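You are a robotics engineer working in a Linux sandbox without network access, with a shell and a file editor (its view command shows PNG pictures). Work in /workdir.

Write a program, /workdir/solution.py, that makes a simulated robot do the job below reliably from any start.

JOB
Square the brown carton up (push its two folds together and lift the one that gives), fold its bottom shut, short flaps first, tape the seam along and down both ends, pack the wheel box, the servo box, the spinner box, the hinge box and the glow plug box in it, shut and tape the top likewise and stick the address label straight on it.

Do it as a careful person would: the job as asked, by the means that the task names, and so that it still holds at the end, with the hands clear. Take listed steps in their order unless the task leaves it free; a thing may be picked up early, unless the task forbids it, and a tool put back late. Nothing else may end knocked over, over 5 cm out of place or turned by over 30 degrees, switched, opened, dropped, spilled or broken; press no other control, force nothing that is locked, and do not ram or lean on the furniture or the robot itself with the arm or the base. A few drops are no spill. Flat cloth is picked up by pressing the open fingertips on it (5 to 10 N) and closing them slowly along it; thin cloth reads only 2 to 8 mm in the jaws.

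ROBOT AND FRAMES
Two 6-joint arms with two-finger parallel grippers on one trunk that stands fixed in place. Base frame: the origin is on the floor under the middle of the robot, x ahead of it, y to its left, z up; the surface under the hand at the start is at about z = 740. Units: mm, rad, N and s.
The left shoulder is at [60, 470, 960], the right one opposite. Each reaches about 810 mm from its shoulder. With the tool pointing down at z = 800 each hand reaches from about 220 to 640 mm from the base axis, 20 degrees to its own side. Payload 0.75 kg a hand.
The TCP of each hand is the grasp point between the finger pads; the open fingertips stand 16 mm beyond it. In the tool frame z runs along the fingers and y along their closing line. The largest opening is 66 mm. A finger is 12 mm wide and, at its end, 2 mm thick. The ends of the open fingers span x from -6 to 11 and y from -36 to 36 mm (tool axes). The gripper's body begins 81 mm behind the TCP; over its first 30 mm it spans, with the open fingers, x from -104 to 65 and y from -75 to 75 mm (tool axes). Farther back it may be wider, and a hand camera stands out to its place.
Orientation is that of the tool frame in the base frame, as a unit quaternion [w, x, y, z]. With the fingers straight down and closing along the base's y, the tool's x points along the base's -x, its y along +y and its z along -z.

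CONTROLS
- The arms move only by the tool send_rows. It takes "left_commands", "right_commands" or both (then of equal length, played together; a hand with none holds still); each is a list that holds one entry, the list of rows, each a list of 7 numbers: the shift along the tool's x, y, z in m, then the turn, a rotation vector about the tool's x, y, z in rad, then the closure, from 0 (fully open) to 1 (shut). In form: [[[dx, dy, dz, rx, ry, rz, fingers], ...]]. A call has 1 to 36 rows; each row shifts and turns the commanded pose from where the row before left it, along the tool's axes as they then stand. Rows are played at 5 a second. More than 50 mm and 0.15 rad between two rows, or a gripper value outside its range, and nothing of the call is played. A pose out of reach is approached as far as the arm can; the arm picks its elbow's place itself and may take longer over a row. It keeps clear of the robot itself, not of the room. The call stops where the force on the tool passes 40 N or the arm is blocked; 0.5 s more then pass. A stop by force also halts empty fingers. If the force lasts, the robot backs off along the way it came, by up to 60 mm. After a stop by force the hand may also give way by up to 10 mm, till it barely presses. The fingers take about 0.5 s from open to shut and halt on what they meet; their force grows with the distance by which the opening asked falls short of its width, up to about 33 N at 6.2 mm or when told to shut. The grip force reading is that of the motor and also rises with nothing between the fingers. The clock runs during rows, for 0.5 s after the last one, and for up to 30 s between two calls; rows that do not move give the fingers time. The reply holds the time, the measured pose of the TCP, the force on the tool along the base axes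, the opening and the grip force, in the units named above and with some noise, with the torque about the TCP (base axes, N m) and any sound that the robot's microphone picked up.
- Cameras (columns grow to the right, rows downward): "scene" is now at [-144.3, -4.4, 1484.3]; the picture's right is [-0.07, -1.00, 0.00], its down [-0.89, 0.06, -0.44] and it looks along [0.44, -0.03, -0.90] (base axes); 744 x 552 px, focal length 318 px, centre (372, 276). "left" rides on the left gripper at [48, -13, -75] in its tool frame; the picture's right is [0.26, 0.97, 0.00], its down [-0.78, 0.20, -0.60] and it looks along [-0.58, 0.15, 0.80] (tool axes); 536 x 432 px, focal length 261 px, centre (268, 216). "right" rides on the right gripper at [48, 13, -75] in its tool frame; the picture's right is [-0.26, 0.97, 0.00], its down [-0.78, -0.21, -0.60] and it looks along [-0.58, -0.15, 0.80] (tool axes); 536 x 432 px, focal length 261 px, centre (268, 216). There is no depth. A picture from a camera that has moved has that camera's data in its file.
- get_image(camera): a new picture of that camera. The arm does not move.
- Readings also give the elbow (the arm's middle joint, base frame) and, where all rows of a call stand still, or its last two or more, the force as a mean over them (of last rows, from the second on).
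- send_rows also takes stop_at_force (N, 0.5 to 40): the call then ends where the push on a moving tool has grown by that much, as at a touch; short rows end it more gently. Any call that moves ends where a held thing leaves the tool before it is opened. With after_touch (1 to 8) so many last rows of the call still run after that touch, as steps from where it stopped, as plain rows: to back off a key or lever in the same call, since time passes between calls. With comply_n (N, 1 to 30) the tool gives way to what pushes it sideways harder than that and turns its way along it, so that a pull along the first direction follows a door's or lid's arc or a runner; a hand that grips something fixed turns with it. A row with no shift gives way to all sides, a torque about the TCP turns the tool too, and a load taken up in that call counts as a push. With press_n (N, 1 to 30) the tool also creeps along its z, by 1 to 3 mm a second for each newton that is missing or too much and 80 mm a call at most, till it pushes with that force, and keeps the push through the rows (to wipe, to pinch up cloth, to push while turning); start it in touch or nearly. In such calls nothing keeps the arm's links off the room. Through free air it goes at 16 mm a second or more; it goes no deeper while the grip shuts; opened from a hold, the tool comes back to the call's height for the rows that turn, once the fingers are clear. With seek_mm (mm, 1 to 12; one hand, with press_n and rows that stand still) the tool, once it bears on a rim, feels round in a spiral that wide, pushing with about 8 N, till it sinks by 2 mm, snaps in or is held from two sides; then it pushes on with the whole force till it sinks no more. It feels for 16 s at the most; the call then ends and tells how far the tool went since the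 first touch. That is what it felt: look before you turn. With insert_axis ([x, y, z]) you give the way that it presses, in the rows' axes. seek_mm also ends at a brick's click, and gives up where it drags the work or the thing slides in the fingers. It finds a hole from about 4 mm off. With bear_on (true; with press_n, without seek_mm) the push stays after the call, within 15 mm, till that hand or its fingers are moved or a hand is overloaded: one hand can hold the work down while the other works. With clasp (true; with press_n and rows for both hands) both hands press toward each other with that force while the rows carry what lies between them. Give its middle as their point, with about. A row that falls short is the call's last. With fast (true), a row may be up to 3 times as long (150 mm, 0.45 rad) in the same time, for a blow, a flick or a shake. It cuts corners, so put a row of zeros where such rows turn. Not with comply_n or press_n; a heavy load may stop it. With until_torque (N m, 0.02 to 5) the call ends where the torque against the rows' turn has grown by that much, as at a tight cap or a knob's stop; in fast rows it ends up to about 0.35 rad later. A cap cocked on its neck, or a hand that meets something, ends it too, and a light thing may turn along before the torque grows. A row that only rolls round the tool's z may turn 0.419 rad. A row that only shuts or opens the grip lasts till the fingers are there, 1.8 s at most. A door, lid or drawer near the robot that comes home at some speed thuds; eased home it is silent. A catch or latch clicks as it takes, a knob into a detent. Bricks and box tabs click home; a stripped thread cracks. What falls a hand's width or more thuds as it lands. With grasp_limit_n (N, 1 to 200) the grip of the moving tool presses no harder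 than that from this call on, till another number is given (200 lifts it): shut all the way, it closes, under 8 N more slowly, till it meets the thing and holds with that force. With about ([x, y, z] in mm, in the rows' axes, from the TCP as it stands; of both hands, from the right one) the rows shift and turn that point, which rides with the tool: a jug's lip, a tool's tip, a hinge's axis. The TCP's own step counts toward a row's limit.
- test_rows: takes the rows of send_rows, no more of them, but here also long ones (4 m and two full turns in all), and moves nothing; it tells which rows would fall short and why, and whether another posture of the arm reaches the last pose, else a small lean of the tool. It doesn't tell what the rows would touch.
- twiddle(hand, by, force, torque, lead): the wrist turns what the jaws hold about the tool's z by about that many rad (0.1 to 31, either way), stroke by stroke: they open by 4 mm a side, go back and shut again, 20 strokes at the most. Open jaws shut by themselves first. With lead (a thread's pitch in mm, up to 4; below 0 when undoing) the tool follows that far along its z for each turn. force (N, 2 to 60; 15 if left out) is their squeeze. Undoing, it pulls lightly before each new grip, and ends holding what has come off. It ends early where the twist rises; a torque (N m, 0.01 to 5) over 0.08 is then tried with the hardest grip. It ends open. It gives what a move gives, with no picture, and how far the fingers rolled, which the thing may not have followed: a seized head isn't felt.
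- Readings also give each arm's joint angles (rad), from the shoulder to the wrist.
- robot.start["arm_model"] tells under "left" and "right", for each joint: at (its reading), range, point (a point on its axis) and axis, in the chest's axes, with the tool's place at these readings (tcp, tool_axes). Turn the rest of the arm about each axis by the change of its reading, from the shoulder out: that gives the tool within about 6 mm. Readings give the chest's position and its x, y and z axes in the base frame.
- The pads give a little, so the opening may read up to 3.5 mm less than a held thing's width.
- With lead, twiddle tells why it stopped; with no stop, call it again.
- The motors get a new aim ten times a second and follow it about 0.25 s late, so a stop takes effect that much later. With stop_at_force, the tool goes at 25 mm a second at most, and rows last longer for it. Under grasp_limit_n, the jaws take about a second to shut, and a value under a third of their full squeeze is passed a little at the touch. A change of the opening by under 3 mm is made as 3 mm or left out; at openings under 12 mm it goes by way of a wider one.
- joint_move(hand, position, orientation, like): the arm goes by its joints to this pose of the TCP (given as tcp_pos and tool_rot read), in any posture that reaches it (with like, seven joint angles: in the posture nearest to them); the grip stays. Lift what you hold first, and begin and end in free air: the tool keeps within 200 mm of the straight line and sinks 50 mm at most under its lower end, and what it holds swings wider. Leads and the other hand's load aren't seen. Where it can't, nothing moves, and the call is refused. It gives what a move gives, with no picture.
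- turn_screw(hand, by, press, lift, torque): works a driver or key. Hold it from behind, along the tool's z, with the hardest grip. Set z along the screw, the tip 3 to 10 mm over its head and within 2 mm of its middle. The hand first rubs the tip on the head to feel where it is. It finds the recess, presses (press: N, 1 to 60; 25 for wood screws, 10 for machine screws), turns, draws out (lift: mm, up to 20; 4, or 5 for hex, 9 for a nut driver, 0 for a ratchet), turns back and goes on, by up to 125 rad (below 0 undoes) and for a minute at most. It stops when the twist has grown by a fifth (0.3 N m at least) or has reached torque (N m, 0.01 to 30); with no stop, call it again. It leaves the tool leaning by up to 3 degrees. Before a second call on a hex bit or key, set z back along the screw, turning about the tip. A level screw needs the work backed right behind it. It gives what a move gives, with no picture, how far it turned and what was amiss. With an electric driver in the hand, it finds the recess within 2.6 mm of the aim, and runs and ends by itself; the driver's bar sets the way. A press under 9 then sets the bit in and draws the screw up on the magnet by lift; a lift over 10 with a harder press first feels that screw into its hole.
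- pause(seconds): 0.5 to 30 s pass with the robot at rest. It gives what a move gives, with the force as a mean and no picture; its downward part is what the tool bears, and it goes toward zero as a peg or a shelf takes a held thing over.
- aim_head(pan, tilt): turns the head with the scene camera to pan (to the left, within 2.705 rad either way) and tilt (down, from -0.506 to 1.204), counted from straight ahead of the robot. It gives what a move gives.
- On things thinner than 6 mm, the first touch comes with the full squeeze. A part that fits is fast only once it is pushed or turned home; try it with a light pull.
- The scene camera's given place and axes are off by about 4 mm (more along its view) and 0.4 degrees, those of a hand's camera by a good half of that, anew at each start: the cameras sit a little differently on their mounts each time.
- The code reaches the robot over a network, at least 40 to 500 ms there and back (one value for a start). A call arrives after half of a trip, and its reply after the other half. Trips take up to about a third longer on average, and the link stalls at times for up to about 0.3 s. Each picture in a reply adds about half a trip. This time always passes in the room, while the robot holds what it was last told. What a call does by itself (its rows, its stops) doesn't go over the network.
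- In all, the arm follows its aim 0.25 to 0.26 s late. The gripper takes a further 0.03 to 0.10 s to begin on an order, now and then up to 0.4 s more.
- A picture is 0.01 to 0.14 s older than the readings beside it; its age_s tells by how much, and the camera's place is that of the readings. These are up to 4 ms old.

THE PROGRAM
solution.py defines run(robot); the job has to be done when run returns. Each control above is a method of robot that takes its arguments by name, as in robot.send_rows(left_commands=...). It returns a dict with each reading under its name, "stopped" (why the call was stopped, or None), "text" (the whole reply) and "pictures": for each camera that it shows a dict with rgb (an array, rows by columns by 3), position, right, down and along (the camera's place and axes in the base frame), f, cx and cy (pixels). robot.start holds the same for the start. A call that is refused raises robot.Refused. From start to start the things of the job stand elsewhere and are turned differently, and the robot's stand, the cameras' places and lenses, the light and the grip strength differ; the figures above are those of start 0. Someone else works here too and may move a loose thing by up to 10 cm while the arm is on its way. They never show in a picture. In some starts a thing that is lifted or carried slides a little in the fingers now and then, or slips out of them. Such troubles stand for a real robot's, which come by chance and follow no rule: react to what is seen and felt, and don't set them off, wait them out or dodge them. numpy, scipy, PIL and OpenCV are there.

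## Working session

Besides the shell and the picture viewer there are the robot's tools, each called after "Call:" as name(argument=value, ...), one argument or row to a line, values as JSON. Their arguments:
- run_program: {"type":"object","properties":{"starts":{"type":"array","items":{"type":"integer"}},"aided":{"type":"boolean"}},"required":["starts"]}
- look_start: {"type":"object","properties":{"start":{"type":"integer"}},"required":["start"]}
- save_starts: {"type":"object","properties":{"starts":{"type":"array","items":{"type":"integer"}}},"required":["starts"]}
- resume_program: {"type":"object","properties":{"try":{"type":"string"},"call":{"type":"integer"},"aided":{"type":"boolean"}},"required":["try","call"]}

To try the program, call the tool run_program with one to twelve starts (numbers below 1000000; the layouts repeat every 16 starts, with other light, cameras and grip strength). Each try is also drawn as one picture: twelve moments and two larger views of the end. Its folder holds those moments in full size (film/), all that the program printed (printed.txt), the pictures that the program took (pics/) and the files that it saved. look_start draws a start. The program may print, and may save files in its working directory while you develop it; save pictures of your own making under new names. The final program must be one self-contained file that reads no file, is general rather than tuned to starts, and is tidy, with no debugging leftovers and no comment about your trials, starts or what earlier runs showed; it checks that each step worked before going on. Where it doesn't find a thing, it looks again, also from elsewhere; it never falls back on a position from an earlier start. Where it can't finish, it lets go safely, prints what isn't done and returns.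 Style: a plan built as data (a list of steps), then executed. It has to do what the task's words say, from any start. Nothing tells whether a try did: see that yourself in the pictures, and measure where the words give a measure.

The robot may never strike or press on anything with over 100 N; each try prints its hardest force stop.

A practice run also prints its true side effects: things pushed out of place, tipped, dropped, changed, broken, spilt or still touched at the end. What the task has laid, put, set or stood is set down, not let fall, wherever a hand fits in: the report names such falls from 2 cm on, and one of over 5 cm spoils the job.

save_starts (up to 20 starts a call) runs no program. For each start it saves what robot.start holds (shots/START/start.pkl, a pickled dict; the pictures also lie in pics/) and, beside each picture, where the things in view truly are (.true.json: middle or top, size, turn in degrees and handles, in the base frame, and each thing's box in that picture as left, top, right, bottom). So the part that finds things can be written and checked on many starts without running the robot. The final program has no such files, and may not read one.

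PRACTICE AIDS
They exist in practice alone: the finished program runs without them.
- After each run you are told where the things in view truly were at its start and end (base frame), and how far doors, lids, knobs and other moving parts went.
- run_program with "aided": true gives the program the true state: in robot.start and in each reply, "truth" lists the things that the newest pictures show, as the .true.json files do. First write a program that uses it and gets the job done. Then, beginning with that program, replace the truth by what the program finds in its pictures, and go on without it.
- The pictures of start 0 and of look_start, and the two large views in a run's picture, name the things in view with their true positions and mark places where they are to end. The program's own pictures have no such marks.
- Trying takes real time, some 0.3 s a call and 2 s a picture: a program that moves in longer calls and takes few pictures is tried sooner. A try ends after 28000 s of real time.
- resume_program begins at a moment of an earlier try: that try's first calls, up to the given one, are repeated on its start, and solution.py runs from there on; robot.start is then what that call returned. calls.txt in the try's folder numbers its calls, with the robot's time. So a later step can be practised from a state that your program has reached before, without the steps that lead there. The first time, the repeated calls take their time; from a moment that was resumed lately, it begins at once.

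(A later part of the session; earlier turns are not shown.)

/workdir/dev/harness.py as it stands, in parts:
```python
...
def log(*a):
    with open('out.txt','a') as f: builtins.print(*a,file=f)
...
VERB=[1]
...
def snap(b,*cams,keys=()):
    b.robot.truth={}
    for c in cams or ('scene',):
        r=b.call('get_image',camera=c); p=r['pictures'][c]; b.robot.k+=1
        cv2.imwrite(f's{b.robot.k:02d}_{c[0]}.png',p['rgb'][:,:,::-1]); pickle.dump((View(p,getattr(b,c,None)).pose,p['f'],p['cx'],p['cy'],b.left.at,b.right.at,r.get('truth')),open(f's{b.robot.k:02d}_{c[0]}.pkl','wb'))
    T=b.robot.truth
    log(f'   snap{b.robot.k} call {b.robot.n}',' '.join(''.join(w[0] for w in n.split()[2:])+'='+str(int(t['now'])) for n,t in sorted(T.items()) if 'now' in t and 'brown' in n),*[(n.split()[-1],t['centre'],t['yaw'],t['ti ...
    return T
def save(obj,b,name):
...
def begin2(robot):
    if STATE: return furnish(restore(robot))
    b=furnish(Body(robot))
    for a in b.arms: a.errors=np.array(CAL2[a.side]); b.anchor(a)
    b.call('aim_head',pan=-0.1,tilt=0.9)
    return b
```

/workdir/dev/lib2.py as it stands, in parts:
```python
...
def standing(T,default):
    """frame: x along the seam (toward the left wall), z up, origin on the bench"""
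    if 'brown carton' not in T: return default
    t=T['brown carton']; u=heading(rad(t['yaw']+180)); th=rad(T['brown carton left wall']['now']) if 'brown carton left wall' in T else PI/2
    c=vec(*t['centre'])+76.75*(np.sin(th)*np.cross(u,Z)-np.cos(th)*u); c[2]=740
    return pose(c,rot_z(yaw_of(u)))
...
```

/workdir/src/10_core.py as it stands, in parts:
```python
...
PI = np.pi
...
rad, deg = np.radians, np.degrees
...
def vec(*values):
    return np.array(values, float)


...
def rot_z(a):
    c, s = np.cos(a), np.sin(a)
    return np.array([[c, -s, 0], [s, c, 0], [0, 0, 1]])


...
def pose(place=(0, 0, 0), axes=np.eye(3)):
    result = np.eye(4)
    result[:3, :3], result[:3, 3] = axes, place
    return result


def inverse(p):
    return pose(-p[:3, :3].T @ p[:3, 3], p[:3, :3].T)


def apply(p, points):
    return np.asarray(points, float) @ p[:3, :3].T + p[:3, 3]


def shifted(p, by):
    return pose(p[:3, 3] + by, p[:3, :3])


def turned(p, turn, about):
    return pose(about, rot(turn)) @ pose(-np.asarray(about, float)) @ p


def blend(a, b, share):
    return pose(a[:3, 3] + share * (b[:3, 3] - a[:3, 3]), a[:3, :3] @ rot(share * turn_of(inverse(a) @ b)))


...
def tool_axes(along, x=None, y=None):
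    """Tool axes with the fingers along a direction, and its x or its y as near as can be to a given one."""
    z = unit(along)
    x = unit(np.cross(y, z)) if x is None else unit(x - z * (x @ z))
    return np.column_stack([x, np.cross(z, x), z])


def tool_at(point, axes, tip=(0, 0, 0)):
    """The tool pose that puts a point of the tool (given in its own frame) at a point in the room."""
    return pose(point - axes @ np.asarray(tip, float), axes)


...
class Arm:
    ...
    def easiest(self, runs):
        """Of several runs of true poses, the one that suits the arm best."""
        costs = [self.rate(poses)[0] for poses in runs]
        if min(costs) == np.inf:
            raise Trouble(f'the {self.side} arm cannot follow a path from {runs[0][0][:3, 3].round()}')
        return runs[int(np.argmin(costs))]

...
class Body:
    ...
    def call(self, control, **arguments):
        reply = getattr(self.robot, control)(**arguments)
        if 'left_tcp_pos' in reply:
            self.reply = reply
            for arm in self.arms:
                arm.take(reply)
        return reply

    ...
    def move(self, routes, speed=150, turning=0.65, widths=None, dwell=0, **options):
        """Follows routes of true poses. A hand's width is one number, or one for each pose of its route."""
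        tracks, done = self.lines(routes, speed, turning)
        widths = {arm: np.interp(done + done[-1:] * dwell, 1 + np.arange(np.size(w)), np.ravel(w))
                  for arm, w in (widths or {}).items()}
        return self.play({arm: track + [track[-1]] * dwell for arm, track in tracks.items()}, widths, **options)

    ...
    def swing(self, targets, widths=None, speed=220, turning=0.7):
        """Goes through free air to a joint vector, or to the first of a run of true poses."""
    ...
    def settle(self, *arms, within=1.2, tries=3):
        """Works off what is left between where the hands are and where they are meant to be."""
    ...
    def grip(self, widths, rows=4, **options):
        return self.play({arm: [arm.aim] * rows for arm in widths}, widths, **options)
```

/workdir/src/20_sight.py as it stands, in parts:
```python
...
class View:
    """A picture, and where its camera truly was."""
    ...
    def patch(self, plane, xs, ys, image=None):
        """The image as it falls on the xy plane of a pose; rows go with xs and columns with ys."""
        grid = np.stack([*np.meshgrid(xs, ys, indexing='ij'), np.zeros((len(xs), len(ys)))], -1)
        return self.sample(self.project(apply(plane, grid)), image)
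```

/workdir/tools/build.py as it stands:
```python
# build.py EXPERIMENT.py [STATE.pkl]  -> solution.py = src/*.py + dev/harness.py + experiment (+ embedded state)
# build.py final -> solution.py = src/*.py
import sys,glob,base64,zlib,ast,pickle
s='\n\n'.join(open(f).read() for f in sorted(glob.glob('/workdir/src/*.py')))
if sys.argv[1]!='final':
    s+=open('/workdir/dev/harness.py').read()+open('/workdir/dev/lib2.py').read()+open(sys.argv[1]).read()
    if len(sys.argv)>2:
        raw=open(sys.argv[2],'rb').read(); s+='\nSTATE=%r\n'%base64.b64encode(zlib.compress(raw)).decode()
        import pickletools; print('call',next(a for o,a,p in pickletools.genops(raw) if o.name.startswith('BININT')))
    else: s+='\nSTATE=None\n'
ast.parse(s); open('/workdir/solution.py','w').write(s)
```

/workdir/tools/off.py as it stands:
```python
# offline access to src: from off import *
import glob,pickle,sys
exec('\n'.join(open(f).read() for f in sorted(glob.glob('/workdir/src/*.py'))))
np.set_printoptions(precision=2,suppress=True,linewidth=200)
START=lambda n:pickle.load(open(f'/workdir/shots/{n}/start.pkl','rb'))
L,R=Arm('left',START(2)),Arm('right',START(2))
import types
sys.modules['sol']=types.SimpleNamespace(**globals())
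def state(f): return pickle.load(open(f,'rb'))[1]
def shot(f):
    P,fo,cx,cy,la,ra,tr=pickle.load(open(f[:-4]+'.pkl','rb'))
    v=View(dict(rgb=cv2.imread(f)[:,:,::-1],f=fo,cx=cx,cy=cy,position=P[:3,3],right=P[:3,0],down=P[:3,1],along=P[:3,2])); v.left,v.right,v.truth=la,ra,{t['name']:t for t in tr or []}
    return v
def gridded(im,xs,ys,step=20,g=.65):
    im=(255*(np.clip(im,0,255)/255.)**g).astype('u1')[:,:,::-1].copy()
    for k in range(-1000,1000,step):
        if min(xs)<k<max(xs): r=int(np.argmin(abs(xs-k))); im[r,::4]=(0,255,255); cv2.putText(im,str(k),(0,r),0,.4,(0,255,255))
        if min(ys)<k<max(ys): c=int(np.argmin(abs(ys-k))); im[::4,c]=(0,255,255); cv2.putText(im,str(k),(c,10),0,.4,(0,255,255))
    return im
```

```bash
cd /workdir; tools/show 200,110,560,380 5 .8
```

```text
{1: [np.float64(13.710396895992064), np.float64(18.51027310457934)], -1: [np.float64(13.930353918980055), np.float64(11.905520948774384)]}
156 315s l goal [344. 32. 848.] err [-2.4 -0.2 -2.3] 0.3 F [-3.4 5.3 2.2] w 66.1 g 0.1 
156 315s r goal [ 416. -230. 848.] err [-1.3 -1. -1. ] 0.3 F [ 1.8 -0.5 1.8] w 65.8 g 0.0 
 snap1 call 157 bbf=90 btf=1 bw=92 fbf=90 ftf=1 lbf=98 ltf=0 lw=87 ('carton', [326.0, -153.0, 866.0], -45.0, 90)
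158 317s l goal [347. 15. 848.] err [ 0. 5. -2.7] 0.5 F [-7.3 15.1 5. ] w 66.1 g 0.0 
158 317s r goal [ 413. -213. 848.] err [ 3.7 -8.5 -3.2] 0.9 F [ -5. -11. 4.5] w 66.1 g 1.2 
 snap2 call 159 bbf=90 btf=0 bw=92 fbf=90 ftf=0 lbf=98 ltf=0 lw=87 ('carton', [326.0, -154.0, 866.0], -44.0, 90)
160 319s l goal [350. 32. 932.] err [ 1.5 4.7 -11.2] 1.6 F [ 3.7 3.5 -4.1] w 66.1 g 0.0 
160 319s r goal [ 413. -194. 940.] err [ 5.8 -8. -1.9] 1.3 F [ 8.7 -7.8 -3.3] w 66.1 g 1.2 
 snap3 call 161 bbf=90 btf=0 bw=92 fbf=90 ftf=0 lbf=98 ltf=0 lw=87 rbf=92 ('carton', [325.0, -137.0, 934.0], -45.0, 76)
162 322s l goal [363. 50. 933.] err [ 2.4 4.7 -9.2] 1.2 F [-7.3 10.9 1.5] w 66.1 g 0.0 
162 322s r goal [ 402. -176. 957.] err [ 6.9 -7.8 0. ] 1.5 F [-4. -9.5 4.8] w 66.1 g 1.2 
 snap4 call 163 bbf=90 btf=0 bw=92 lbf=97 ltf=0 lw=87 rbf=91 rtf=0 rw=87 ('carton', [363.0, -115.0, 878.0], -80.0, 39)
164 326s l goal [372. 97. 903.] err [ 4.5 6.1 -6.7] 1.6 F [ 7.4 3.5 -5.4] w 66.1 g 0.0 
164 326s r goal [ 388. -135. 903.] err [ 2.7 -5.4 -1.6] 0.9 F [ 3.8 -5.2 -0.5] w 66.1 g 1.1 
 snap5 call 165 btf=0 bw=92 lbf=96 ltf=0 lw=87 rbf=91 rtf=0 rw=87 ('carton', [453.0, -52.0, 858.0], -118.0, 90)
166 328s l goal [372. 105. 844.] err [ 4.6 5.1 -5.2] 1.8 F [-4.3 9.6 3.2] w 66.1 g 0.0 
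166 328s r goal [ 388. -125. 844.] err [ 2.2 -5.5 -4.4] 0.7 F [ -7.6 -11.3 1.4] w 66.1 g 1.4 
 snap6 call 167 btf=0 bw=92 lbf=95 ltf=0 lw=87 rbf=91 rtf=0 rw=87 ('carton', [453.0, -43.0, 796.0], -118.0, 89)
168 330s l goal [372. 105. 820.] err [9.9 5.1 8.6] 1.8 F [-7.8 19.5 17.2] w 66.1 g 0.6 
168 330s r goal [ 388. -125. 820.] err [ 5.8 -4.9 1.4] 0.7 F [ -6.7 -14.7 10.4] w 66.1 g 1.4 
 snap7 call 169 btf=0 bw=92 lbf=95 ltf=0 lw=87 rbf=91 rtf=0 rw=87 ('carton', [456.0, -44.0, 792.0], -119.0, 90)
170 332s l goal [368. 127. 820.] err [-1.3 -0. -3.7] 0.5 F [ 3.8 -3.8 -5.3] w 66.1 g 0.0 
170 332s r goal [ 392. -147. 820.] err [ 1.3 0.9 -0.9] 0.3 F [ 6.7 2.6 -5. ] w 65.8 g 0.0 
 snap8 call 171 btf=0 bw=92 lbf=95 ltf=0 lw=87 rbf=91 rtf=0 rw=87 ('carton', [454.0, -44.0, 792.0], -119.0, 90)
172 334s l goal [358. 185. 858.] err [ 2. -0.9 -1.1] 0.2 F [ 5.2 -2.8 -4.7] w 66.1 g 0.0 
172 334s r goal [ 402. -205. 858.] err [ 0.8 1.3 -2.8] 0.4 F [ 5.4 2.1 -4.1] w 65.8 g 0.0 
 snap9 call 173 btf=0 bw=92 ftf=0 lbf=95 ltf=0 lw=87 rbf=91 rtf=0 rw=87 ('carton', [454.0, -44.0, 792.0], -119.0, 90)
 front [454.0, -44.0, 792.0] 
 right top flap [332.0, -109.0, 877.0] -0.0
 left top flap [438.0, 88.0, 877.0] -0.0
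 right wall [331.0, -109.0, 792.0] 87.6
 left wall [438.0, 88.0, 792.0] 87.6
 back top flap [316.0, 23.0, 881.0] 0.6
 front top flap [453.0, -44.0, 881.0] 0.7
 right bottom flap [348.0, -74.0, 746.0] 91.0
 back wall [316.0, 24.0, 792.0] 92.4
 left bottom flap [421.0, 54.0, 749.0] 95.8
{'name': 'brown carton inside', 'top': [386.0, -8.0, 748.0], 'size': [208.0, 138.0], 'yaw': -119.0}
== saved up at call 173 t 334.0
```

View /workdir/v/a.png

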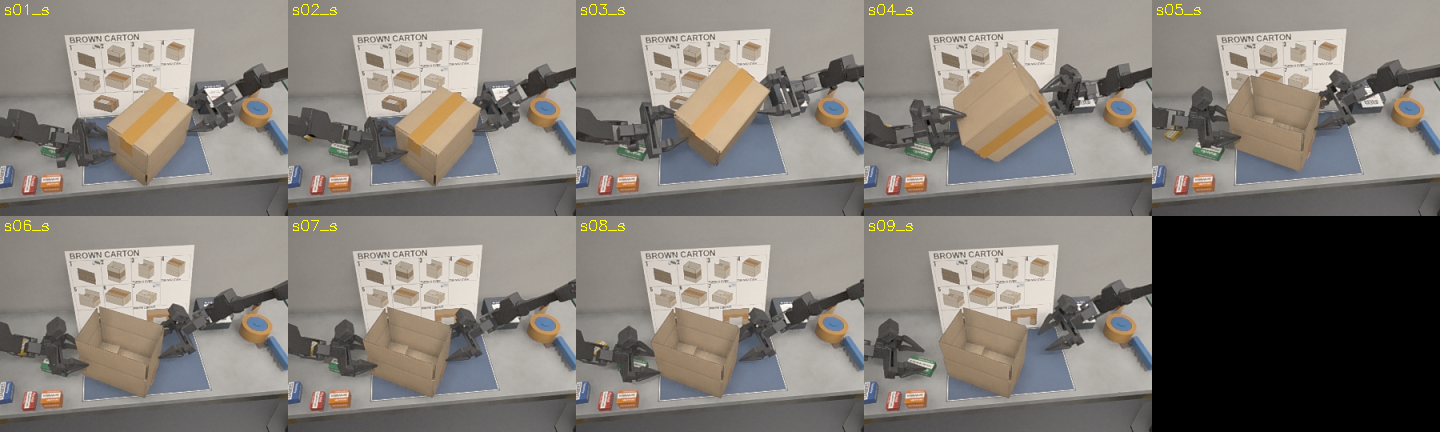

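```bash
cd /workdir
cat > dev/e27.py <<'E'
def experiment(robot):
    b=begin2(robot); L,R=b.arms; VERB[0]=0
    F=pose((385,-10,740),rot_z(rad(61)))
    b.obstacles['carton']=(F@pose((0,0,89)),vec(114,80,90))
    def tip(arm,al,r,flip,off=0):
        out=-arm.sign*Y; a=rad(al); along=-out*np.tan(rad(np.interp(al,(0,60,120),(8,25,50))))-Z+arm.sign*X*np.tan(rad(15))
        d=Z*np.cos(a)+out*np.sin(a); n=-out*np.cos(a)+Z*np.sin(a)
        return F@tool_at(103*Z+75*out+r*d+off*n,tool_axes(along,x=flip*X),(2.5,0,17))
    keys=[(0,115,22),(0,58,22),(0,58,4),(20,58,3),(40,58,2),(60,58,0),(80,58,0),(95,58,0),(110,58,0),(125,58,0)]
    P={a:a.easiest([[tip(a,al,r,f,o) for al,r,o in keys] for f in(1,-1)]) for a in b.arms}
    b.swing(P,widths={L:0,R:0}); b.move({a:P[a][1:3] for a in b.arms},speed=80); snap(b)
    for j in (5,7,9):
        VERB[0]=0; b.move({a:P[a][2:j] for a in b.arms},speed=80); VERB[0]=1
        b.move({a:P[a][j] for a in b.arms},speed=40,dwell=3); snap(b); VERB[0]=0
        b.move({a:P[a][j-1:1:-1] for a in b.arms},speed=100); snap(b)
        if j==7: save(b,b,'flare')
E
python3 tools/build.py dev/e27.py runs/053_start2/state_up.pkl && python3 tools/dry.py
```

```text
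call 173Traceback (most recent call last):
  File "/workdir/tools/dry.py", line 30, in <module>
    G['experiment'](Rb())
    ~~~~~~~~~~~~~~~^^^^^^
  File "<string>", line 633, in experiment
  File "<string>", line 269, in easiest
sol.Trouble: the right arm cannot follow a path from [430. -43. 974.]
```

```bash
cd /workdir; sed -i 's/(0,60,120),(8,25,50)/(0,60,120),(10,8,0)/' dev/e27.py; python3 tools/build.py dev/e27.py runs/053_start2/state_up.pkl && python3 tools/dry.py
```

```text
call 173
   3s 10 l[337.  19. 975.] r[433. -39. 975.] {'arms': 4.82}
   5s 6 l[321.  28. 918.] r[449. -48. 918.] {'arms': 4.82}
   6s 5 l[287.  47. 906.] r[483. -67. 906.] 
   8s 6 l[274.  54. 889.] r[496. -74. 889.] 
  10s 4 l[321.  28. 918.] r[449. -48. 918.] 
  12s 9 l[269.  57. 870.] r[501. -77. 870.] 
  14s 5 l[269.  57. 855.] r[501. -77. 855.] 
  16s 6 l[321.  28. 918.] r[449. -48. 918.] 
save flare
  19s 11 l[272.  55. 840.] r[498. -75. 840.] 
  20s 5 l[279.  51. 827.] r[491. -71. 827.] 
  23s 8 l[321.  28. 918.] r[449. -48. 918.] 
```

```bash
cd /workdir; sed -i 's/np.tan(rad(15))/np.tan(rad(28))/; s/for f in(1,-1)\]) for a in b.arms}/for f in(a.sign,)]) for a in b.arms}/' dev/e27.py; python3 tools/build.py dev/e27.py runs/053_start2/state_up.pkl && python3 tools/dry.py | head -4
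```

```text
call 173
   6s 28 l[341.  26. 972.] r[429. -46. 972.] 
   8s 6 l[326.  34. 915.] r[444. -54. 915.] 
  10s 5 l[291.  54. 902.] r[479. -74. 902.] 
  12s 6 l[279.  61. 886.] r[491. -81. 886.] 
```

Call:
resume_program(
  try="053_start2",
  call=173,
  aided=true,
)

```text
start 2: the program ran to its end; ended at 366 s after 18 calls; force stops 0; side effects: none; picture: runs/054_start2/film.png
truly, at the start (base frame, mm): brown carton middle [420.0, -10.0, 742.0], turned -90.0 degrees; wheel box middle [407.0, 209.0, 753.0], turned 68.0 degrees; brown carton inside top [375.0, -10.0, 818.0], turned -90.0 degrees; servo box middle [318.0, 365.0, 755.0], turned -176.0 degrees; spinner box middle [278.0, 212.0, 760.0], turned 89.0 degrees; hinge box middle [498.0, 342.0, 750.0], turned -34.0 degrees; glow plug box middle [283.0, 283.0, 751.0], turned 179.0 degrees; address label middle [555.0, -375.0, 815.0], turned -90.0 degrees; brown carton front bottom flap middle [331.0, -10.0, 742.0], turned to 0.0 degrees (shut 90.0, open 0.0); brown carton left bottom flap middle [335.0, 25.0, 748.0], turned to 0.0 degrees (shut 90.0, open 0.0); brown carton back bottom flap middle [331.0, -160.0, 751.0], turned to 0.0 degrees (shut 90.0, open 0.0); brown carton left wall middle [420.0, 25.0, 748.0], turned to 2.0 degrees (shut 90.0, open 0.0); brown carton back wall middle [420.0, -160.0, 751.0], turned to 178.0 degrees (shut 90.0, open 0.0); brown carton left top flap middle [505.0, 25.0, 748.0], turned to 0.0 degrees (shut 90.0, open 0.0); brown carton front top flap middle [509.0, -10.0, 742.0], turned to 0.0 degrees (shut 90.0, open 0.0); brown carton back top flap middle [509.0, -160.0, 751.0], turned to 0.0 degrees (shut 90.0, open 0.0)
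truly, at the end (base frame, mm): brown carton middle [456.0, -41.0, 792.0], turned -116.0 degrees; wheel box middle [407.0, 212.0, 753.0], turned 68.0 degrees; brown carton inside top [387.0, -7.0, 748.0], turned -116.0 degrees; servo box middle [318.0, 365.0, 755.0], turned -176.0 degrees; spinner box middle [278.0, 212.0, 760.0], turned 89.0 degrees; hinge box middle [498.0, 342.0, 750.0], turned -34.0 degrees; glow plug box middle [283.0, 283.0, 751.0], turned 179.0 degrees; address label middle [555.0, -375.0, 815.0], turned -90.0 degrees; brown carton back top flap middle [284.0, 38.0, 857.0], turned to -68.2 degrees (shut 90.0, open 0.0); brown carton front top flap middle [488.0, -56.0, 858.0], turned to -67.6 degrees (shut 90.0, open 0.0); brown carton back wall middle [316.0, 22.0, 792.0], turned to 92.4 degrees (shut 90.0, open 0.0); brown carton right top flap middle [336.0, -110.0, 877.0], turned to -0.0 degrees (shut 90.0, open 0.0); brown carton left top flap middle [435.0, 91.0, 877.0], turned to -0.0 degrees (shut 90.0, open 0.0); brown carton right wall middle [336.0, -110.0, 792.0], turned to 87.6 degrees (shut 90.0, open 0.0); brown carton front bottom flap middle [422.0, -24.0, 742.0], turned to 90.4 degrees (shut 90.0, open 0.0); brown carton left wall middle [435.0, 91.0, 792.0], turned to 87.6 degrees (shut 90.0, open 0.0)
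truly, parts that move: brown carton front bottom flap turns from 90 (shut) to 0 (open) degrees: 0 at the start, 0 to 90.5 on the way, 90.4 at the end; brown carton left bottom flap turns from 90 (shut) to 0 (open) degrees: 0 at the start, 0 to 98.8 on the way, 95.5 at the end; brown carton back bottom flap turns from 90 (shut) to 0 (open) degrees: 0 at the start, 0 to 90.4 on the way, 90.2 at the end; brown carton left wall turns from 90 (shut) to 0 (open) degrees: 2 at the start, 2 to 87.7 on the way, 87.6 at the end; brown carton back wall turns from 90 (shut) to 0 (open) degrees: 178 at the start, 92.3 to 178 on the way, 92.4 at the end; brown carton left top flap turns from 90 (shut) to 0 (open) degrees: 0 at the start, 0 to 0 on the way, -0 at the end; brown carton front top flap turns from 90 (shut) to 0 (open) degrees: 0 at the start, -125.9 to 1.8 on the way, -67.6 at the end; brown carton back top flap turns from 90 (shut) to 0 (open) degrees: 0 at the start, -126.7 to 1.1 on the way, -68.2 at the end
```

```bash
cd /workdir; tools/show 200,110,560,380 4 1
```

```text
 snap1 call 176 bbf=90 btf=-8 bw=92 ftf=-6 ltf=0 lw=87 rtf=0 rw=87 ('carton', [453.0, -42.0, 792.0], -118.0, 90)
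178 348s l goal [279. 61. 886.] err [ 4.6 -0.4 8.7] 1.2 F [ 8.3 -5.8 4.1] w 0.0 g 23.3 
178 348s r goal [491. -81. 886.] err [-5.9 9.4 6.6] 1.3 F [-6.8 1.5 6.3] w 0.0 g 25.3 
 snap2 call 179 bbf=90 btf=-50 bw=92 fbf=90 ftf=-53 ltf=0 rtf=0 ('carton', [453.0, -39.0, 792.0], -117.0, 90)
 snap3 call 181 btf=-23 bw=92 fbf=90 ftf=-25 ltf=0 lw=87 rtf=0 rw=87 ('carton', [453.0, -39.0, 792.0], -117.0, 90)
183 355s l goal [273. 64. 852.] err [ 0. -0.5 1.1] 0.5 F [-2.8 3.6 4.3] w 0.0 g 22.6 
183 355s r goal [497. -84. 852.] err [-2.3 6.3 5. ] 0.9 F [-1.7 1.7 7.4] w 0.0 g 25.5 
 snap4 call 184 bbf=90 btf=-96 bw=92 fbf=90 ftf=-94 ltf=0 rtf=0 ('carton', [454.0, -37.0, 792.0], -116.0, 90)
 snap5 call 186 bbf=90 btf=-50 bw=92 ftf=-49 ltf=0 lw=87 rtf=0 rw=87 ('carton', [454.0, -39.0, 792.0], -117.0, 90)
== saved flare at call 186 t 357.6
188 363s l goal [283. 58. 824.] err [-2.2 1.1 1.2] 0.9 F [-6.2 6.2 4.7] w 0.0 g 23.0 
188 363s r goal [487. -78. 824.] err [4. 0.6 4.3] 0.7 F [3.8 0. 4.9] w 0.0 g 25.4 
 snap6 call 189 bbf=90 btf=-126 bw=92 fbf=90 ftf=-125 lbf=95 rbf=90 ('carton', [456.0, -40.0, 792.0], -116.0, 90)
 snap7 call 191 btf=-68 bw=92 fbf=90 ftf=-67 ltf=0 lw=87 rtf=0 rw=87 ('carton', [456.0, -41.0, 792.0], -116.0, 90)
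```

View /workdir/v/a.png

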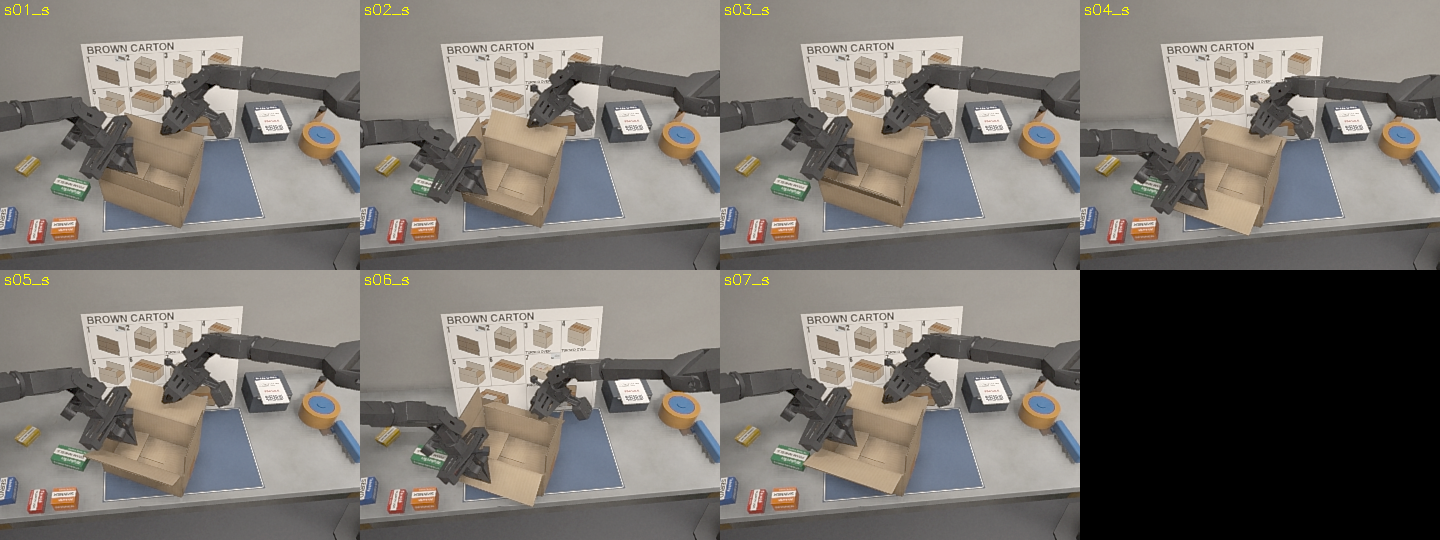

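```bash
cd /workdir
cat > dev/e28.py <<'E'
def experiment(robot):
    b=begin2(robot); L,R=b.arms; VERB[0]=0
    F=pose((386,-8,740),rot_z(rad(63)))
    def tip(arm,al,r,off=0):
        out=-arm.sign*Y; a=rad(al); along=-out*np.tan(rad(np.interp(al,(-50,0,90),(8,20,15))))-Z+arm.sign*X*np.tan(rad(28))
        d=Z*np.cos(a)-out*np.sin(a); n=out*np.cos(a)+Z*np.sin(a)
        return F@tool_at(103*Z+75*out+r*d+(3.5+off)*n,tool_axes(along,x=arm.sign*X),(2.5,0,17))
    keys=[(-50,130,-10),(-55,90,25),(-50,62,20),(-30,58,8),(0,56,4),(30,55,2),(60,52,0),(80,48,0),(97,48,0)]
    P={a:[tip(a,*k) for k in keys] for a in b.arms}
    b.move({a:P[a][0:3] for a in b.arms},speed=100); snap(b)
    b.move({a:P[a][3:5] for a in b.arms},speed=60); snap(b)
    b.move({a:P[a][5:] for a in b.arms},speed=60,dwell=3); snap(b)
    b.move({a:P[a][7:3:-1] for a in b.arms},speed=100); snap(b)
    b.move({a:P[a][5:] for a in b.arms},speed=60,dwell=3); snap(b)
    b.move({a:P[a][7:3:-1] for a in b.arms},speed=100); snap(b)
    b.move({a:P[a][5:] for a in b.arms},speed=60,dwell=3); b.call('pause',seconds=15); snap(b)
    b.move({a:P[a][7:3:-1] for a in b.arms},speed=100); snap(b)
E
python3 tools/build.py dev/e28.py runs/054_start2/state_flare.pkl && python3 tools/dry.py | head -4
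```

```text
call 186
   3s 11 l[266.  64. 879.] r[506. -80. 879.] 
   5s 6 l[313.  40. 912.] r[459. -56. 912.] 
   8s 13 l[363.  15. 854.] r[409. -31. 854.] {'arms': 14.38}
  10s 6 l[313.  40. 912.] r[459. -56. 912.] {'arms': 18.79}
```

Call:
resume_program(
  try="054_start2",
  call=186,
  aided=true,
)

```text
start 2: the program ran to its end; ended at 398 s after 17 calls; force stops 0; side effects: none; picture: runs/055_start2/film.png
truly, at the start (base frame, mm): brown carton middle [420.0, -10.0, 742.0], turned -90.0 degrees; wheel box middle [407.0, 209.0, 753.0], turned 68.0 degrees; brown carton inside top [375.0, -10.0, 818.0], turned -90.0 degrees; servo box middle [318.0, 365.0, 755.0], turned -176.0 degrees; spinner box middle [278.0, 212.0, 760.0], turned 89.0 degrees; hinge box middle [498.0, 342.0, 750.0], turned -34.0 degrees; glow plug box middle [283.0, 283.0, 751.0], turned 179.0 degrees; address label middle [555.0, -375.0, 815.0], turned -90.0 degrees; brown carton front bottom flap middle [331.0, -10.0, 742.0], turned to 0.0 degrees (shut 90.0, open 0.0); brown carton left bottom flap middle [335.0, 25.0, 748.0], turned to 0.0 degrees (shut 90.0, open 0.0); brown carton back bottom flap middle [331.0, -160.0, 751.0], turned to 0.0 degrees (shut 90.0, open 0.0); brown carton left wall middle [420.0, 25.0, 748.0], turned to 2.0 degrees (shut 90.0, open 0.0); brown carton back wall middle [420.0, -160.0, 751.0], turned to 178.0 degrees (shut 90.0, open 0.0); brown carton left top flap middle [505.0, 25.0, 748.0], turned to 0.0 degrees (shut 90.0, open 0.0); brown carton front top flap middle [509.0, -10.0, 742.0], turned to 0.0 degrees (shut 90.0, open 0.0); brown carton back top flap middle [509.0, -160.0, 751.0], turned to 0.0 degrees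 (shut 90.0, open 0.0)
truly, at the end (base frame, mm): brown carton middle [454.0, -47.0, 792.0], turned -119.0 degrees; wheel box middle [407.0, 212.0, 753.0], turned 68.0 degrees; servo box middle [318.0, 365.0, 755.0], turned -176.0 degrees; spinner box middle [278.0, 212.0, 760.0], turned 89.0 degrees; hinge box middle [498.0, 342.0, 750.0], turned -34.0 degrees; glow plug box middle [283.0, 283.0, 751.0], turned 179.0 degrees; address label middle [555.0, -375.0, 815.0], turned -90.0 degrees; brown carton front top flap middle [426.0, -31.0, 864.0], turned to 57.3 degrees (shut 90.0, open 0.0); brown carton back top flap middle [344.0, 7.0, 865.0], turned to 54.2 degrees (shut 90.0, open 0.0); brown carton back wall middle [317.0, 22.0, 792.0], turned to 92.4 degrees (shut 90.0, open 0.0); brown carton left top flap middle [440.0, 86.0, 877.0], turned to -0.0 degrees (shut 90.0, open 0.0); brown carton right top flap middle [332.0, -110.0, 877.0], turned to -0.0 degrees (shut 90.0, open 0.0); carton leaflet middle [627.0, -65.0, 885.0], turned -90.0 degrees; brown carton back bottom flap middle [350.0, 4.0, 742.0], turned to 90.0 degrees (shut 90.0, open 0.0); brown carton left wall middle [440.0, 86.0, 792.0], turned to 87.6 degrees (shut 90.0, open 0.0); brown carton right wall middle [331.0, -110.0, 792.0], turned to 87.6 degrees (shut 90.0, open 0.0)
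truly, parts that move: brown carton front bottom flap turns from 90 (shut) to 0 (open) degrees: 0 at the start, 0 to 90.4 on the way, 90.4 at the end; brown carton left bottom flap turns from 90 (shut) to 0 (open) degrees: 0 at the start, 0 to 95.8 on the way, 95.7 at the end; brown carton back bottom flap turns from 90 (shut) to 0 (open) degrees: 0 at the start, 0 to 90.3 on the way, 90 at the end; brown carton left wall turns from 90 (shut) to 0 (open) degrees: 2 at the start, 2 to 87.6 on the way, 87.6 at the end; brown carton back wall turns from 90 (shut) to 0 (open) degrees: 178 at the start, 92.4 to 178 on the way, 92.4 at the end; brown carton left top flap turns from 90 (shut) to 0 (open) degrees: 0 at the start, 0 to 0 on the way, -0 at the end; brown carton front top flap turns from 90 (shut) to 0 (open) degrees: 0 at the start, -94.7 to 96.9 on the way, 57.3 at the end; brown carton back top flap turns from 90 (shut) to 0 (open) degrees: 0 at the start, -96.9 to 93.9 on the way, 54.2 at the end
```

```bash
cd /workdir; tools/show 200,110,560,380 4 .8
```

```text
 snap1 call 188 bbf=90 btf=-50 bw=92 fbf=90 ftf=-40 ltf=0 rtf=0 ('carton', [459.0, -43.0, 792.0], -116.0, 90)
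 snap2 call 190 bbf=90 btf=-6 bw=92 fbf=90 ftf=1 ltf=0 rtf=0 rw=87 ('carton', [460.0, -46.0, 792.0], -118.0, 90)
 snap3 call 192 bbf=90 btf=89 bw=92 ftf=93 ltf=0 lw=87 rtf=0 rw=87 ('carton', [458.0, -47.0, 792.0], -118.0, 90)
 snap4 call 194 bbf=90 btf=42 bw=92 ftf=47 ltf=0 lw=87 rtf=0 rw=87 ('carton', [457.0, -47.0, 792.0], -119.0, 90)
 snap5 call 196 bbf=90 btf=91 bw=92 ftf=93 ltf=0 lw=87 rtf=0 rw=87 ('carton', [457.0, -47.0, 792.0], -119.0, 90)
 snap6 call 198 bbf=90 btf=47 bw=92 ftf=51 ltf=0 lw=87 rtf=0 rw=87 ('carton', [455.0, -47.0, 792.0], -119.0, 90)
 snap7 call 201 bbf=90 btf=93 bw=92 ftf=96 ltf=0 lw=87 rtf=0 rw=87 ('carton', [455.0, -47.0, 792.0], -119.0, 90)
 snap8 call 203 bbf=90 btf=54 bw=92 ftf=57 ltf=0 lw=87 rtf=0 rw=87 ('carton', [454.0, -47.0, 792.0], -119.0, 90)
```

View /workdir/v/a.png

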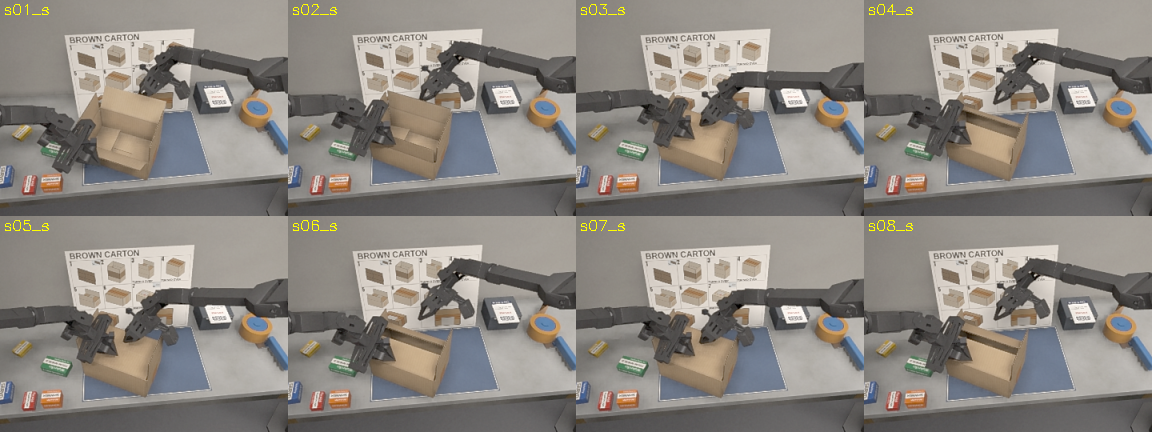

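```bash
cd /workdir
cd tools; python3 - <<'E'
from lay import *
xs=np.arange(900,150,-5.); ys=np.arange(950,-850,-5.)
ims=[]
for n in range(16):
    v=View(START(n)['pictures']['scene']); im=v.patch(pose((0,0,740)),xs,ys)
    im=(255*(np.clip(im,0,255)/255.)**.6).astype('u1')[:,:,::-1].copy()
    for y in range(-800,900,200): c=int((950-y)/5); im[::5,c]=(0,255,255)
    for x in (300,500,700): im[int((900-x)/5),::5]=(0,255,255)
    cv2.putText(im,str(n),(3,15),0,.5,(0,255,255),2); ims.append(im)
cv2.imwrite('/workdir/v/a.png',np.vstack([np.hstack(ims[i:i+4]) for i in range(0,16,4)]))
E
```

```text
(no output)
```

View /workdir/v/a.png

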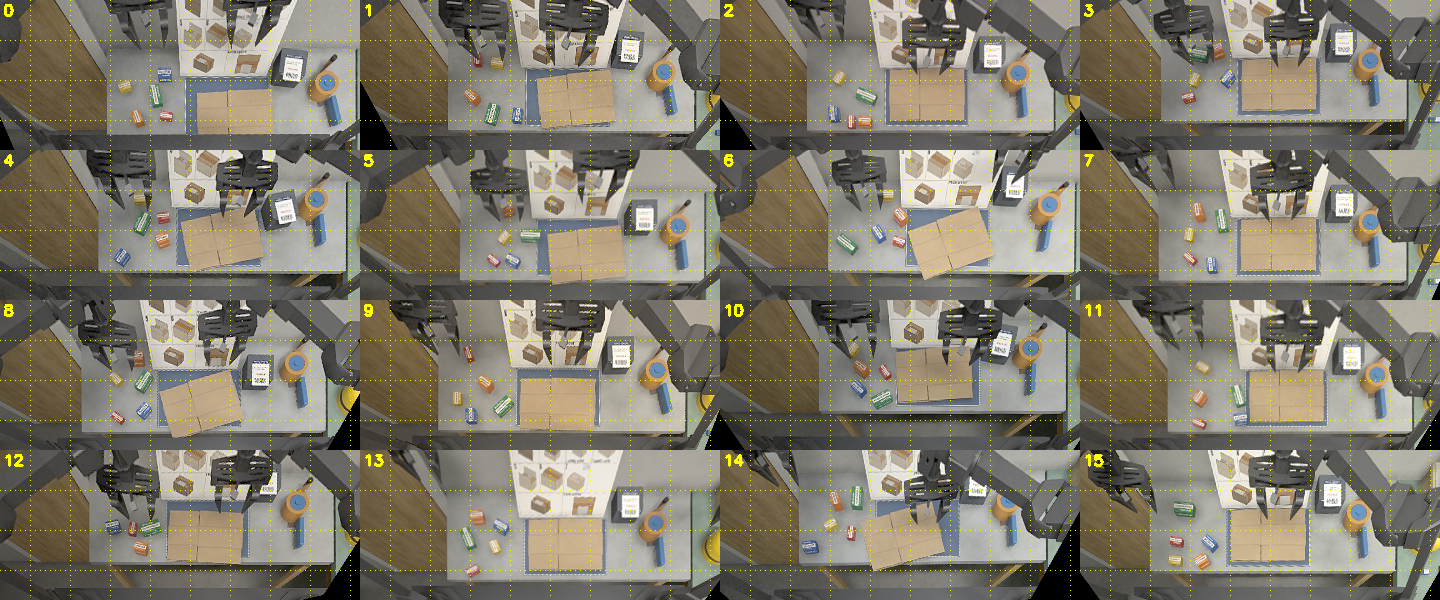

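```bash
cd /workdir
cat > dev/e29.py <<'E'
BOX={'hinge':(58,40,20,(498,342),-34,-60,1),'glow':(56,36,22,(283,283),179,-60,-1),'wheel':(92,50,26,(407,212),68,60,1),'servo':(62,45,30,(318,365),-176,0,1),'spinner':(56,42,40,(278,212),89,0,-1)}
def experiment(robot):
    b=begin2(robot); L,R=b.arms; VERB[0]=0
    F=pose((386,-8,740),rot_z(rad(63)))
    b.obstacles['carton']=(F@pose((0,0,89)),vec(114,135,90))
    b.move({a:shifted(a.goal,80*Z) for a in b.arms}); b.swing({R:[shifted(R.goal,vec(-60,-250,30))]})
    for name,(l,w,h,xy,yaw,s,row) in BOX.items():
        p=rad(17); off=10*(l>80)
        G=tool_at(vec(-off,0,h-14),tool_axes((-np.sin(p),0,-np.cos(p)),x=X),(2.5,0,17))
        up=lambda P,d:shifted(P,-d*P[:3,2])
        P=L.easiest([[shifted(B@G,130*Z),shifted(B@G,45*Z),B@G] for B in (pose((*xy,740),rot_z(rad(yaw+k))) for k in(0,180))])
        S=F@pose((s,row*(35-off*1.4),12),rot_z(-row*PI/2))
        S=turned(S,-F[:3,1]*np.sign(s)*rad(15),apply(F,(s-np.sign(s)*w/2,0,12)))
        Q=[up(S@G,190),up(S@G,40),S@G]
        b.swing({L:P},widths={L:min(66,w+22)}); b.move({L:P[1]}); b.settle(L); b.move({L:P[2]},speed=60,dwell=1); VERB[0]=1; b.grip({L:0}); b.move({L:P[0]}); VERB[0]=0
        L.load=np.array([(0,0,20,45.)]); b.swing({L:Q}); L.load=np.zeros((0,4)); b.move({L:Q[1]}); VERB[0]=1; b.move({L:Q[2]},speed=50,dwell=1); VERB[0]=0; snap(b,keys=(name,))
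        b.grip({L:w+7}); b.move({L:Q[1::-1]})
    b.swing({L:[shifted(L.goal,vec(-50,250,0))]}); T=snap(b)
    F=standing(T,F)
    for n,t in T.items():
        if 'box' in n: log(n,apply(inverse(pose((*T['brown carton inside']['top'][:2],740),rot_z(rad(T['brown carton inside']['yaw']+180)))),t['centre']),t['yaw'],t['tilt'])
    save(b,b,'packed')
E
python3 tools/build.py dev/e29.py runs/054_start2/state_flare.pkl && python3 tools/dry.py 2>&1| grep -v '\] $'
```

```text
call 186
  10s 5 l[496. 343. 763.] {'lbench': 46.61}
  11s 4 l[496. 343. 763.] {'lbench': 46.61}
Traceback (most recent call last):
  File "/workdir/tools/dry.py", line 30, in <module>
    G['experiment'](Rb())
    ~~~~~~~~~~~~~~~^^^^^^
  File "<string>", line 639, in experiment
  File "<string>", line 426, in swing
sol.Trouble: the left arm cannot follow a path from [404. -24. 955.]
```

```bash
cd /workdir; cat >> dev/lib2.py <<'E'
def shift2(b,F,G,lift=4):
    L,R=b.arms
    def pinch(arm,F,f,up=0): return F@pose((-arm.sign*111.75,0,162+up),tool_axes((0,0,-1),y=f*X))
    P={a:a.easiest([[pinch(a,F,f,50),pinch(a,F,f),pinch(a,F,f,lift)]+[pinch(a,blend(F,G,k/4),f,lift) for k in(1,2,3,4)]+[pinch(a,G,f),pinch(a,G,f,50)] for f in(1,-1)]) for a in b.arms}
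    b.swing(P,widths={L:36,R:36}); b.move({a:P[a][1] for a in b.arms}); b.grip({L:0,R:0}); v=VERB[0]; VERB[0]=1
    b.move({a:P[a][2:-1] for a in b.arms},speed=80); VERB[0]=v; b.grip({L:30,R:30}); b.move({a:P[a][-1] for a in b.arms})
def upright(T,default):
    t=T.get('brown carton inside')
    return pose((*t['top'][:2],740),rot_z(rad(t['yaw']%180))) if t else default
E
python3 - <<'E'
s=open('/workdir/dev/e29.py').read()
s=s.replace("b.move({a:shifted(a.goal,80*Z) for a in b.arms}); b.swing({R:[shifted(R.goal,vec(-60,-250,30))]})","""b.move({a:shifted(a.goal,60*Z) for a in b.arms}); G=pose((355,15,740),rot_z(rad(70))); shift2(b,F,G); b.swing({R:[shifted(R.goal,vec(0,-200,30))]}); F=upright(snap(b),G); log(F[:3,3])
    b.obstacles['carton']=(F@pose((0,0,89)),vec(114,135,90))""")
s=s.replace("Q=[up(S@G,190),up(S@G,40),S@G]","Q=[F@pose((s*.4,row*15,195),rot_z(-row*PI/2))@G,up(S@G,100),up(S@G,40),S@G]").replace("b.move({L:Q[1]}); VERB[0]=1; b.move({L:Q[2]}","b.move({L:Q[1:3]}); VERB[0]=1; b.move({L:Q[3]}").replace("Q[1::-1]","Q[2::-1]")
open('/workdir/dev/e29.py','w').write(s)
E
python3 tools/build.py dev/e29.py runs/054_start2/state_flare.pkl && python3 tools/dry.py 2>&1| grep -v '\] $' | grep -v "{'lbench': [0-9.]*}"
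```

```text
call 186
[355.  15. 740.]
Traceback (most recent call last):
  File "/workdir/tools/dry.py", line 30, in <module>
    G['experiment'](Rb())
    ~~~~~~~~~~~~~~~^^^^^^
  File "<string>", line 649, in experiment
  File "<string>", line 426, in swing
sol.Trouble: the left arm cannot follow a path from [335.  -3. 958.]
```

```bash
cd /workdir; python3 - <<'E'
s=open('/workdir/dev/e29.py').read()
s=s.replace("F@pose((s*.4,row*15,195),rot_z(-row*PI/2))@G,up(S@G,100)","F@pose((s*.3,15,222),tool_axes(-Z,x=-row*Y)),up(S@G,85)")
open('/workdir/dev/e29.py','w').write(s)
E
python3 tools/build.py dev/e29.py runs/054_start2/state_flare.pkl && python3 tools/dry.py 2>&1| grep -v '\] $' | grep -v "{'lbench': [0-9.]*}"
```

```text
call 186
[355.  15. 740.]
  73s 6 l[354.  60. 823.] {'lslack': 0.09}
  79s 8 l[347.  37. 962.] {'lslack': 0.09}
  84s 5 l[321. 365. 773.] {'lslack': 0.19}
  86s 4 l[321. 365. 773.] {'lslack': 0.19}
save packed
```

Call:
resume_program(
  try="054_start2",
  call=186,
  aided=true,
)

```text
start 2: the program ran to its end; ended at 509 s after 80 calls; force stops 0; side effects: none; picture: runs/056_start2/film.png
truly, at the start (base frame, mm): brown carton middle [420.0, -10.0, 742.0], turned -90.0 degrees; wheel box middle [407.0, 209.0, 753.0], turned 68.0 degrees; brown carton inside top [375.0, -10.0, 818.0], turned -90.0 degrees; servo box middle [318.0, 365.0, 755.0], turned -176.0 degrees; spinner box middle [278.0, 212.0, 760.0], turned 89.0 degrees; hinge box middle [498.0, 342.0, 750.0], turned -34.0 degrees; glow plug box middle [283.0, 283.0, 751.0], turned 179.0 degrees; address label middle [555.0, -375.0, 815.0], turned -90.0 degrees; brown carton front bottom flap middle [331.0, -10.0, 742.0], turned to 0.0 degrees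 (shut 90.0, open 0.0); brown carton left bottom flap middle [335.0, 25.0, 748.0], turned to 0.0 degrees (shut 90.0, open 0.0); brown carton back bottom flap middle [331.0, -160.0, 751.0], turned to 0.0 degrees (shut 90.0, open 0.0); brown carton left wall middle [420.0, 25.0, 748.0], turned to 2.0 degrees (shut 90.0, open 0.0); brown carton back wall middle [420.0, -160.0, 751.0], turned to 178.0 degrees (shut 90.0, open 0.0); brown carton left top flap middle [505.0, 25.0, 748.0], turned to 0.0 degrees (shut 90.0, open 0.0); brown carton front top flap middle [509.0, -10.0, 742.0], turned to 0.0 degrees (shut 90.0, open 0.0); brown carton back top flap middle [509.0, -160.0, 751.0], turned to 0.0 degrees (shut 90.0, open 0.0)
truly, at the end (base frame, mm): brown carton middle [427.0, -7.0, 792.0], turned -111.0 degrees; wheel box middle [356.0, 83.0, 760.0], turned 159.0 degrees; brown carton inside top [355.0, 20.0, 748.0], turned -111.0 degrees; servo box middle [303.0, 300.0, 755.0], turned -176.0 degrees; spinner box middle [391.0, 6.0, 764.0], turned 157.0 degrees; hinge box middle [300.0, -19.0, 757.0], turned 159.0 degrees; glow plug box middle [361.0, -44.0, 758.0], turned -23.0 degrees; address label middle [555.0, -375.0, 815.0], turned -90.0 degrees; brown carton left top flap middle [393.0, 122.0, 877.0], turned to 0.1 degrees (shut 90.0, open 0.0); brown carton right top flap middle [314.0, -87.0, 877.0], turned to 0.4 degrees (shut 90.0, open 0.0); brown carton back top flap middle [253.0, 52.0, 867.0], turned to -50.8 degrees (shut 90.0, open 0.0); brown carton left wall middle [393.0, 122.0, 792.0], turned to 87.6 degrees (shut 90.0, open 0.0); brown carton right wall middle [314.0, -87.0, 792.0], turned to 87.6 degrees (shut 90.0, open 0.0); brown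 carton back wall middle [281.0, 42.0, 792.0], turned to 92.4 degrees (shut 90.0, open 0.0); brown carton left bottom flap middle [381.0, 86.0, 746.0], turned to 90.0 degrees (shut 90.0, open 0.0); brown carton back bottom flap middle [316.0, 28.0, 742.0], turned to 90.1 degrees (shut 90.0, open 0.0)
truly, parts that move: brown carton front bottom flap turns from 90 (shut) to 0 (open) degrees: 0 at the start, 0 to 90.4 on the way, 90.3 at the end; brown carton left bottom flap turns from 90 (shut) to 0 (open) degrees: 0 at the start, 0 to 95.5 on the way, 90 at the end; brown carton back bottom flap turns from 90 (shut) to 0 (open) degrees: 0 at the start, 0 to 90.2 on the way, 90.1 at the end; brown carton left wall turns from 90 (shut) to 0 (open) degrees: 2 at the start, 2 to 87.6 on the way, 87.6 at the end; brown carton back wall turns from 90 (shut) to 0 (open) degrees: 178 at the start, 92.4 to 178 on the way, 92.4 at the end; brown carton left top flap turns from 90 (shut) to 0 (open) degrees: 0 at the start, -0.8 to 0.1 on the way, 0.1 at the end; brown carton front top flap turns from 90 (shut) to 0 (open) degrees: 0 at the start, -49.4 to 0 on the way, -49.4 at the end; brown carton back top flap turns from 90 (shut) to 0 (open) degrees: 0 at the start, -50.8 to 0 on the way, -50.8 at the end
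```

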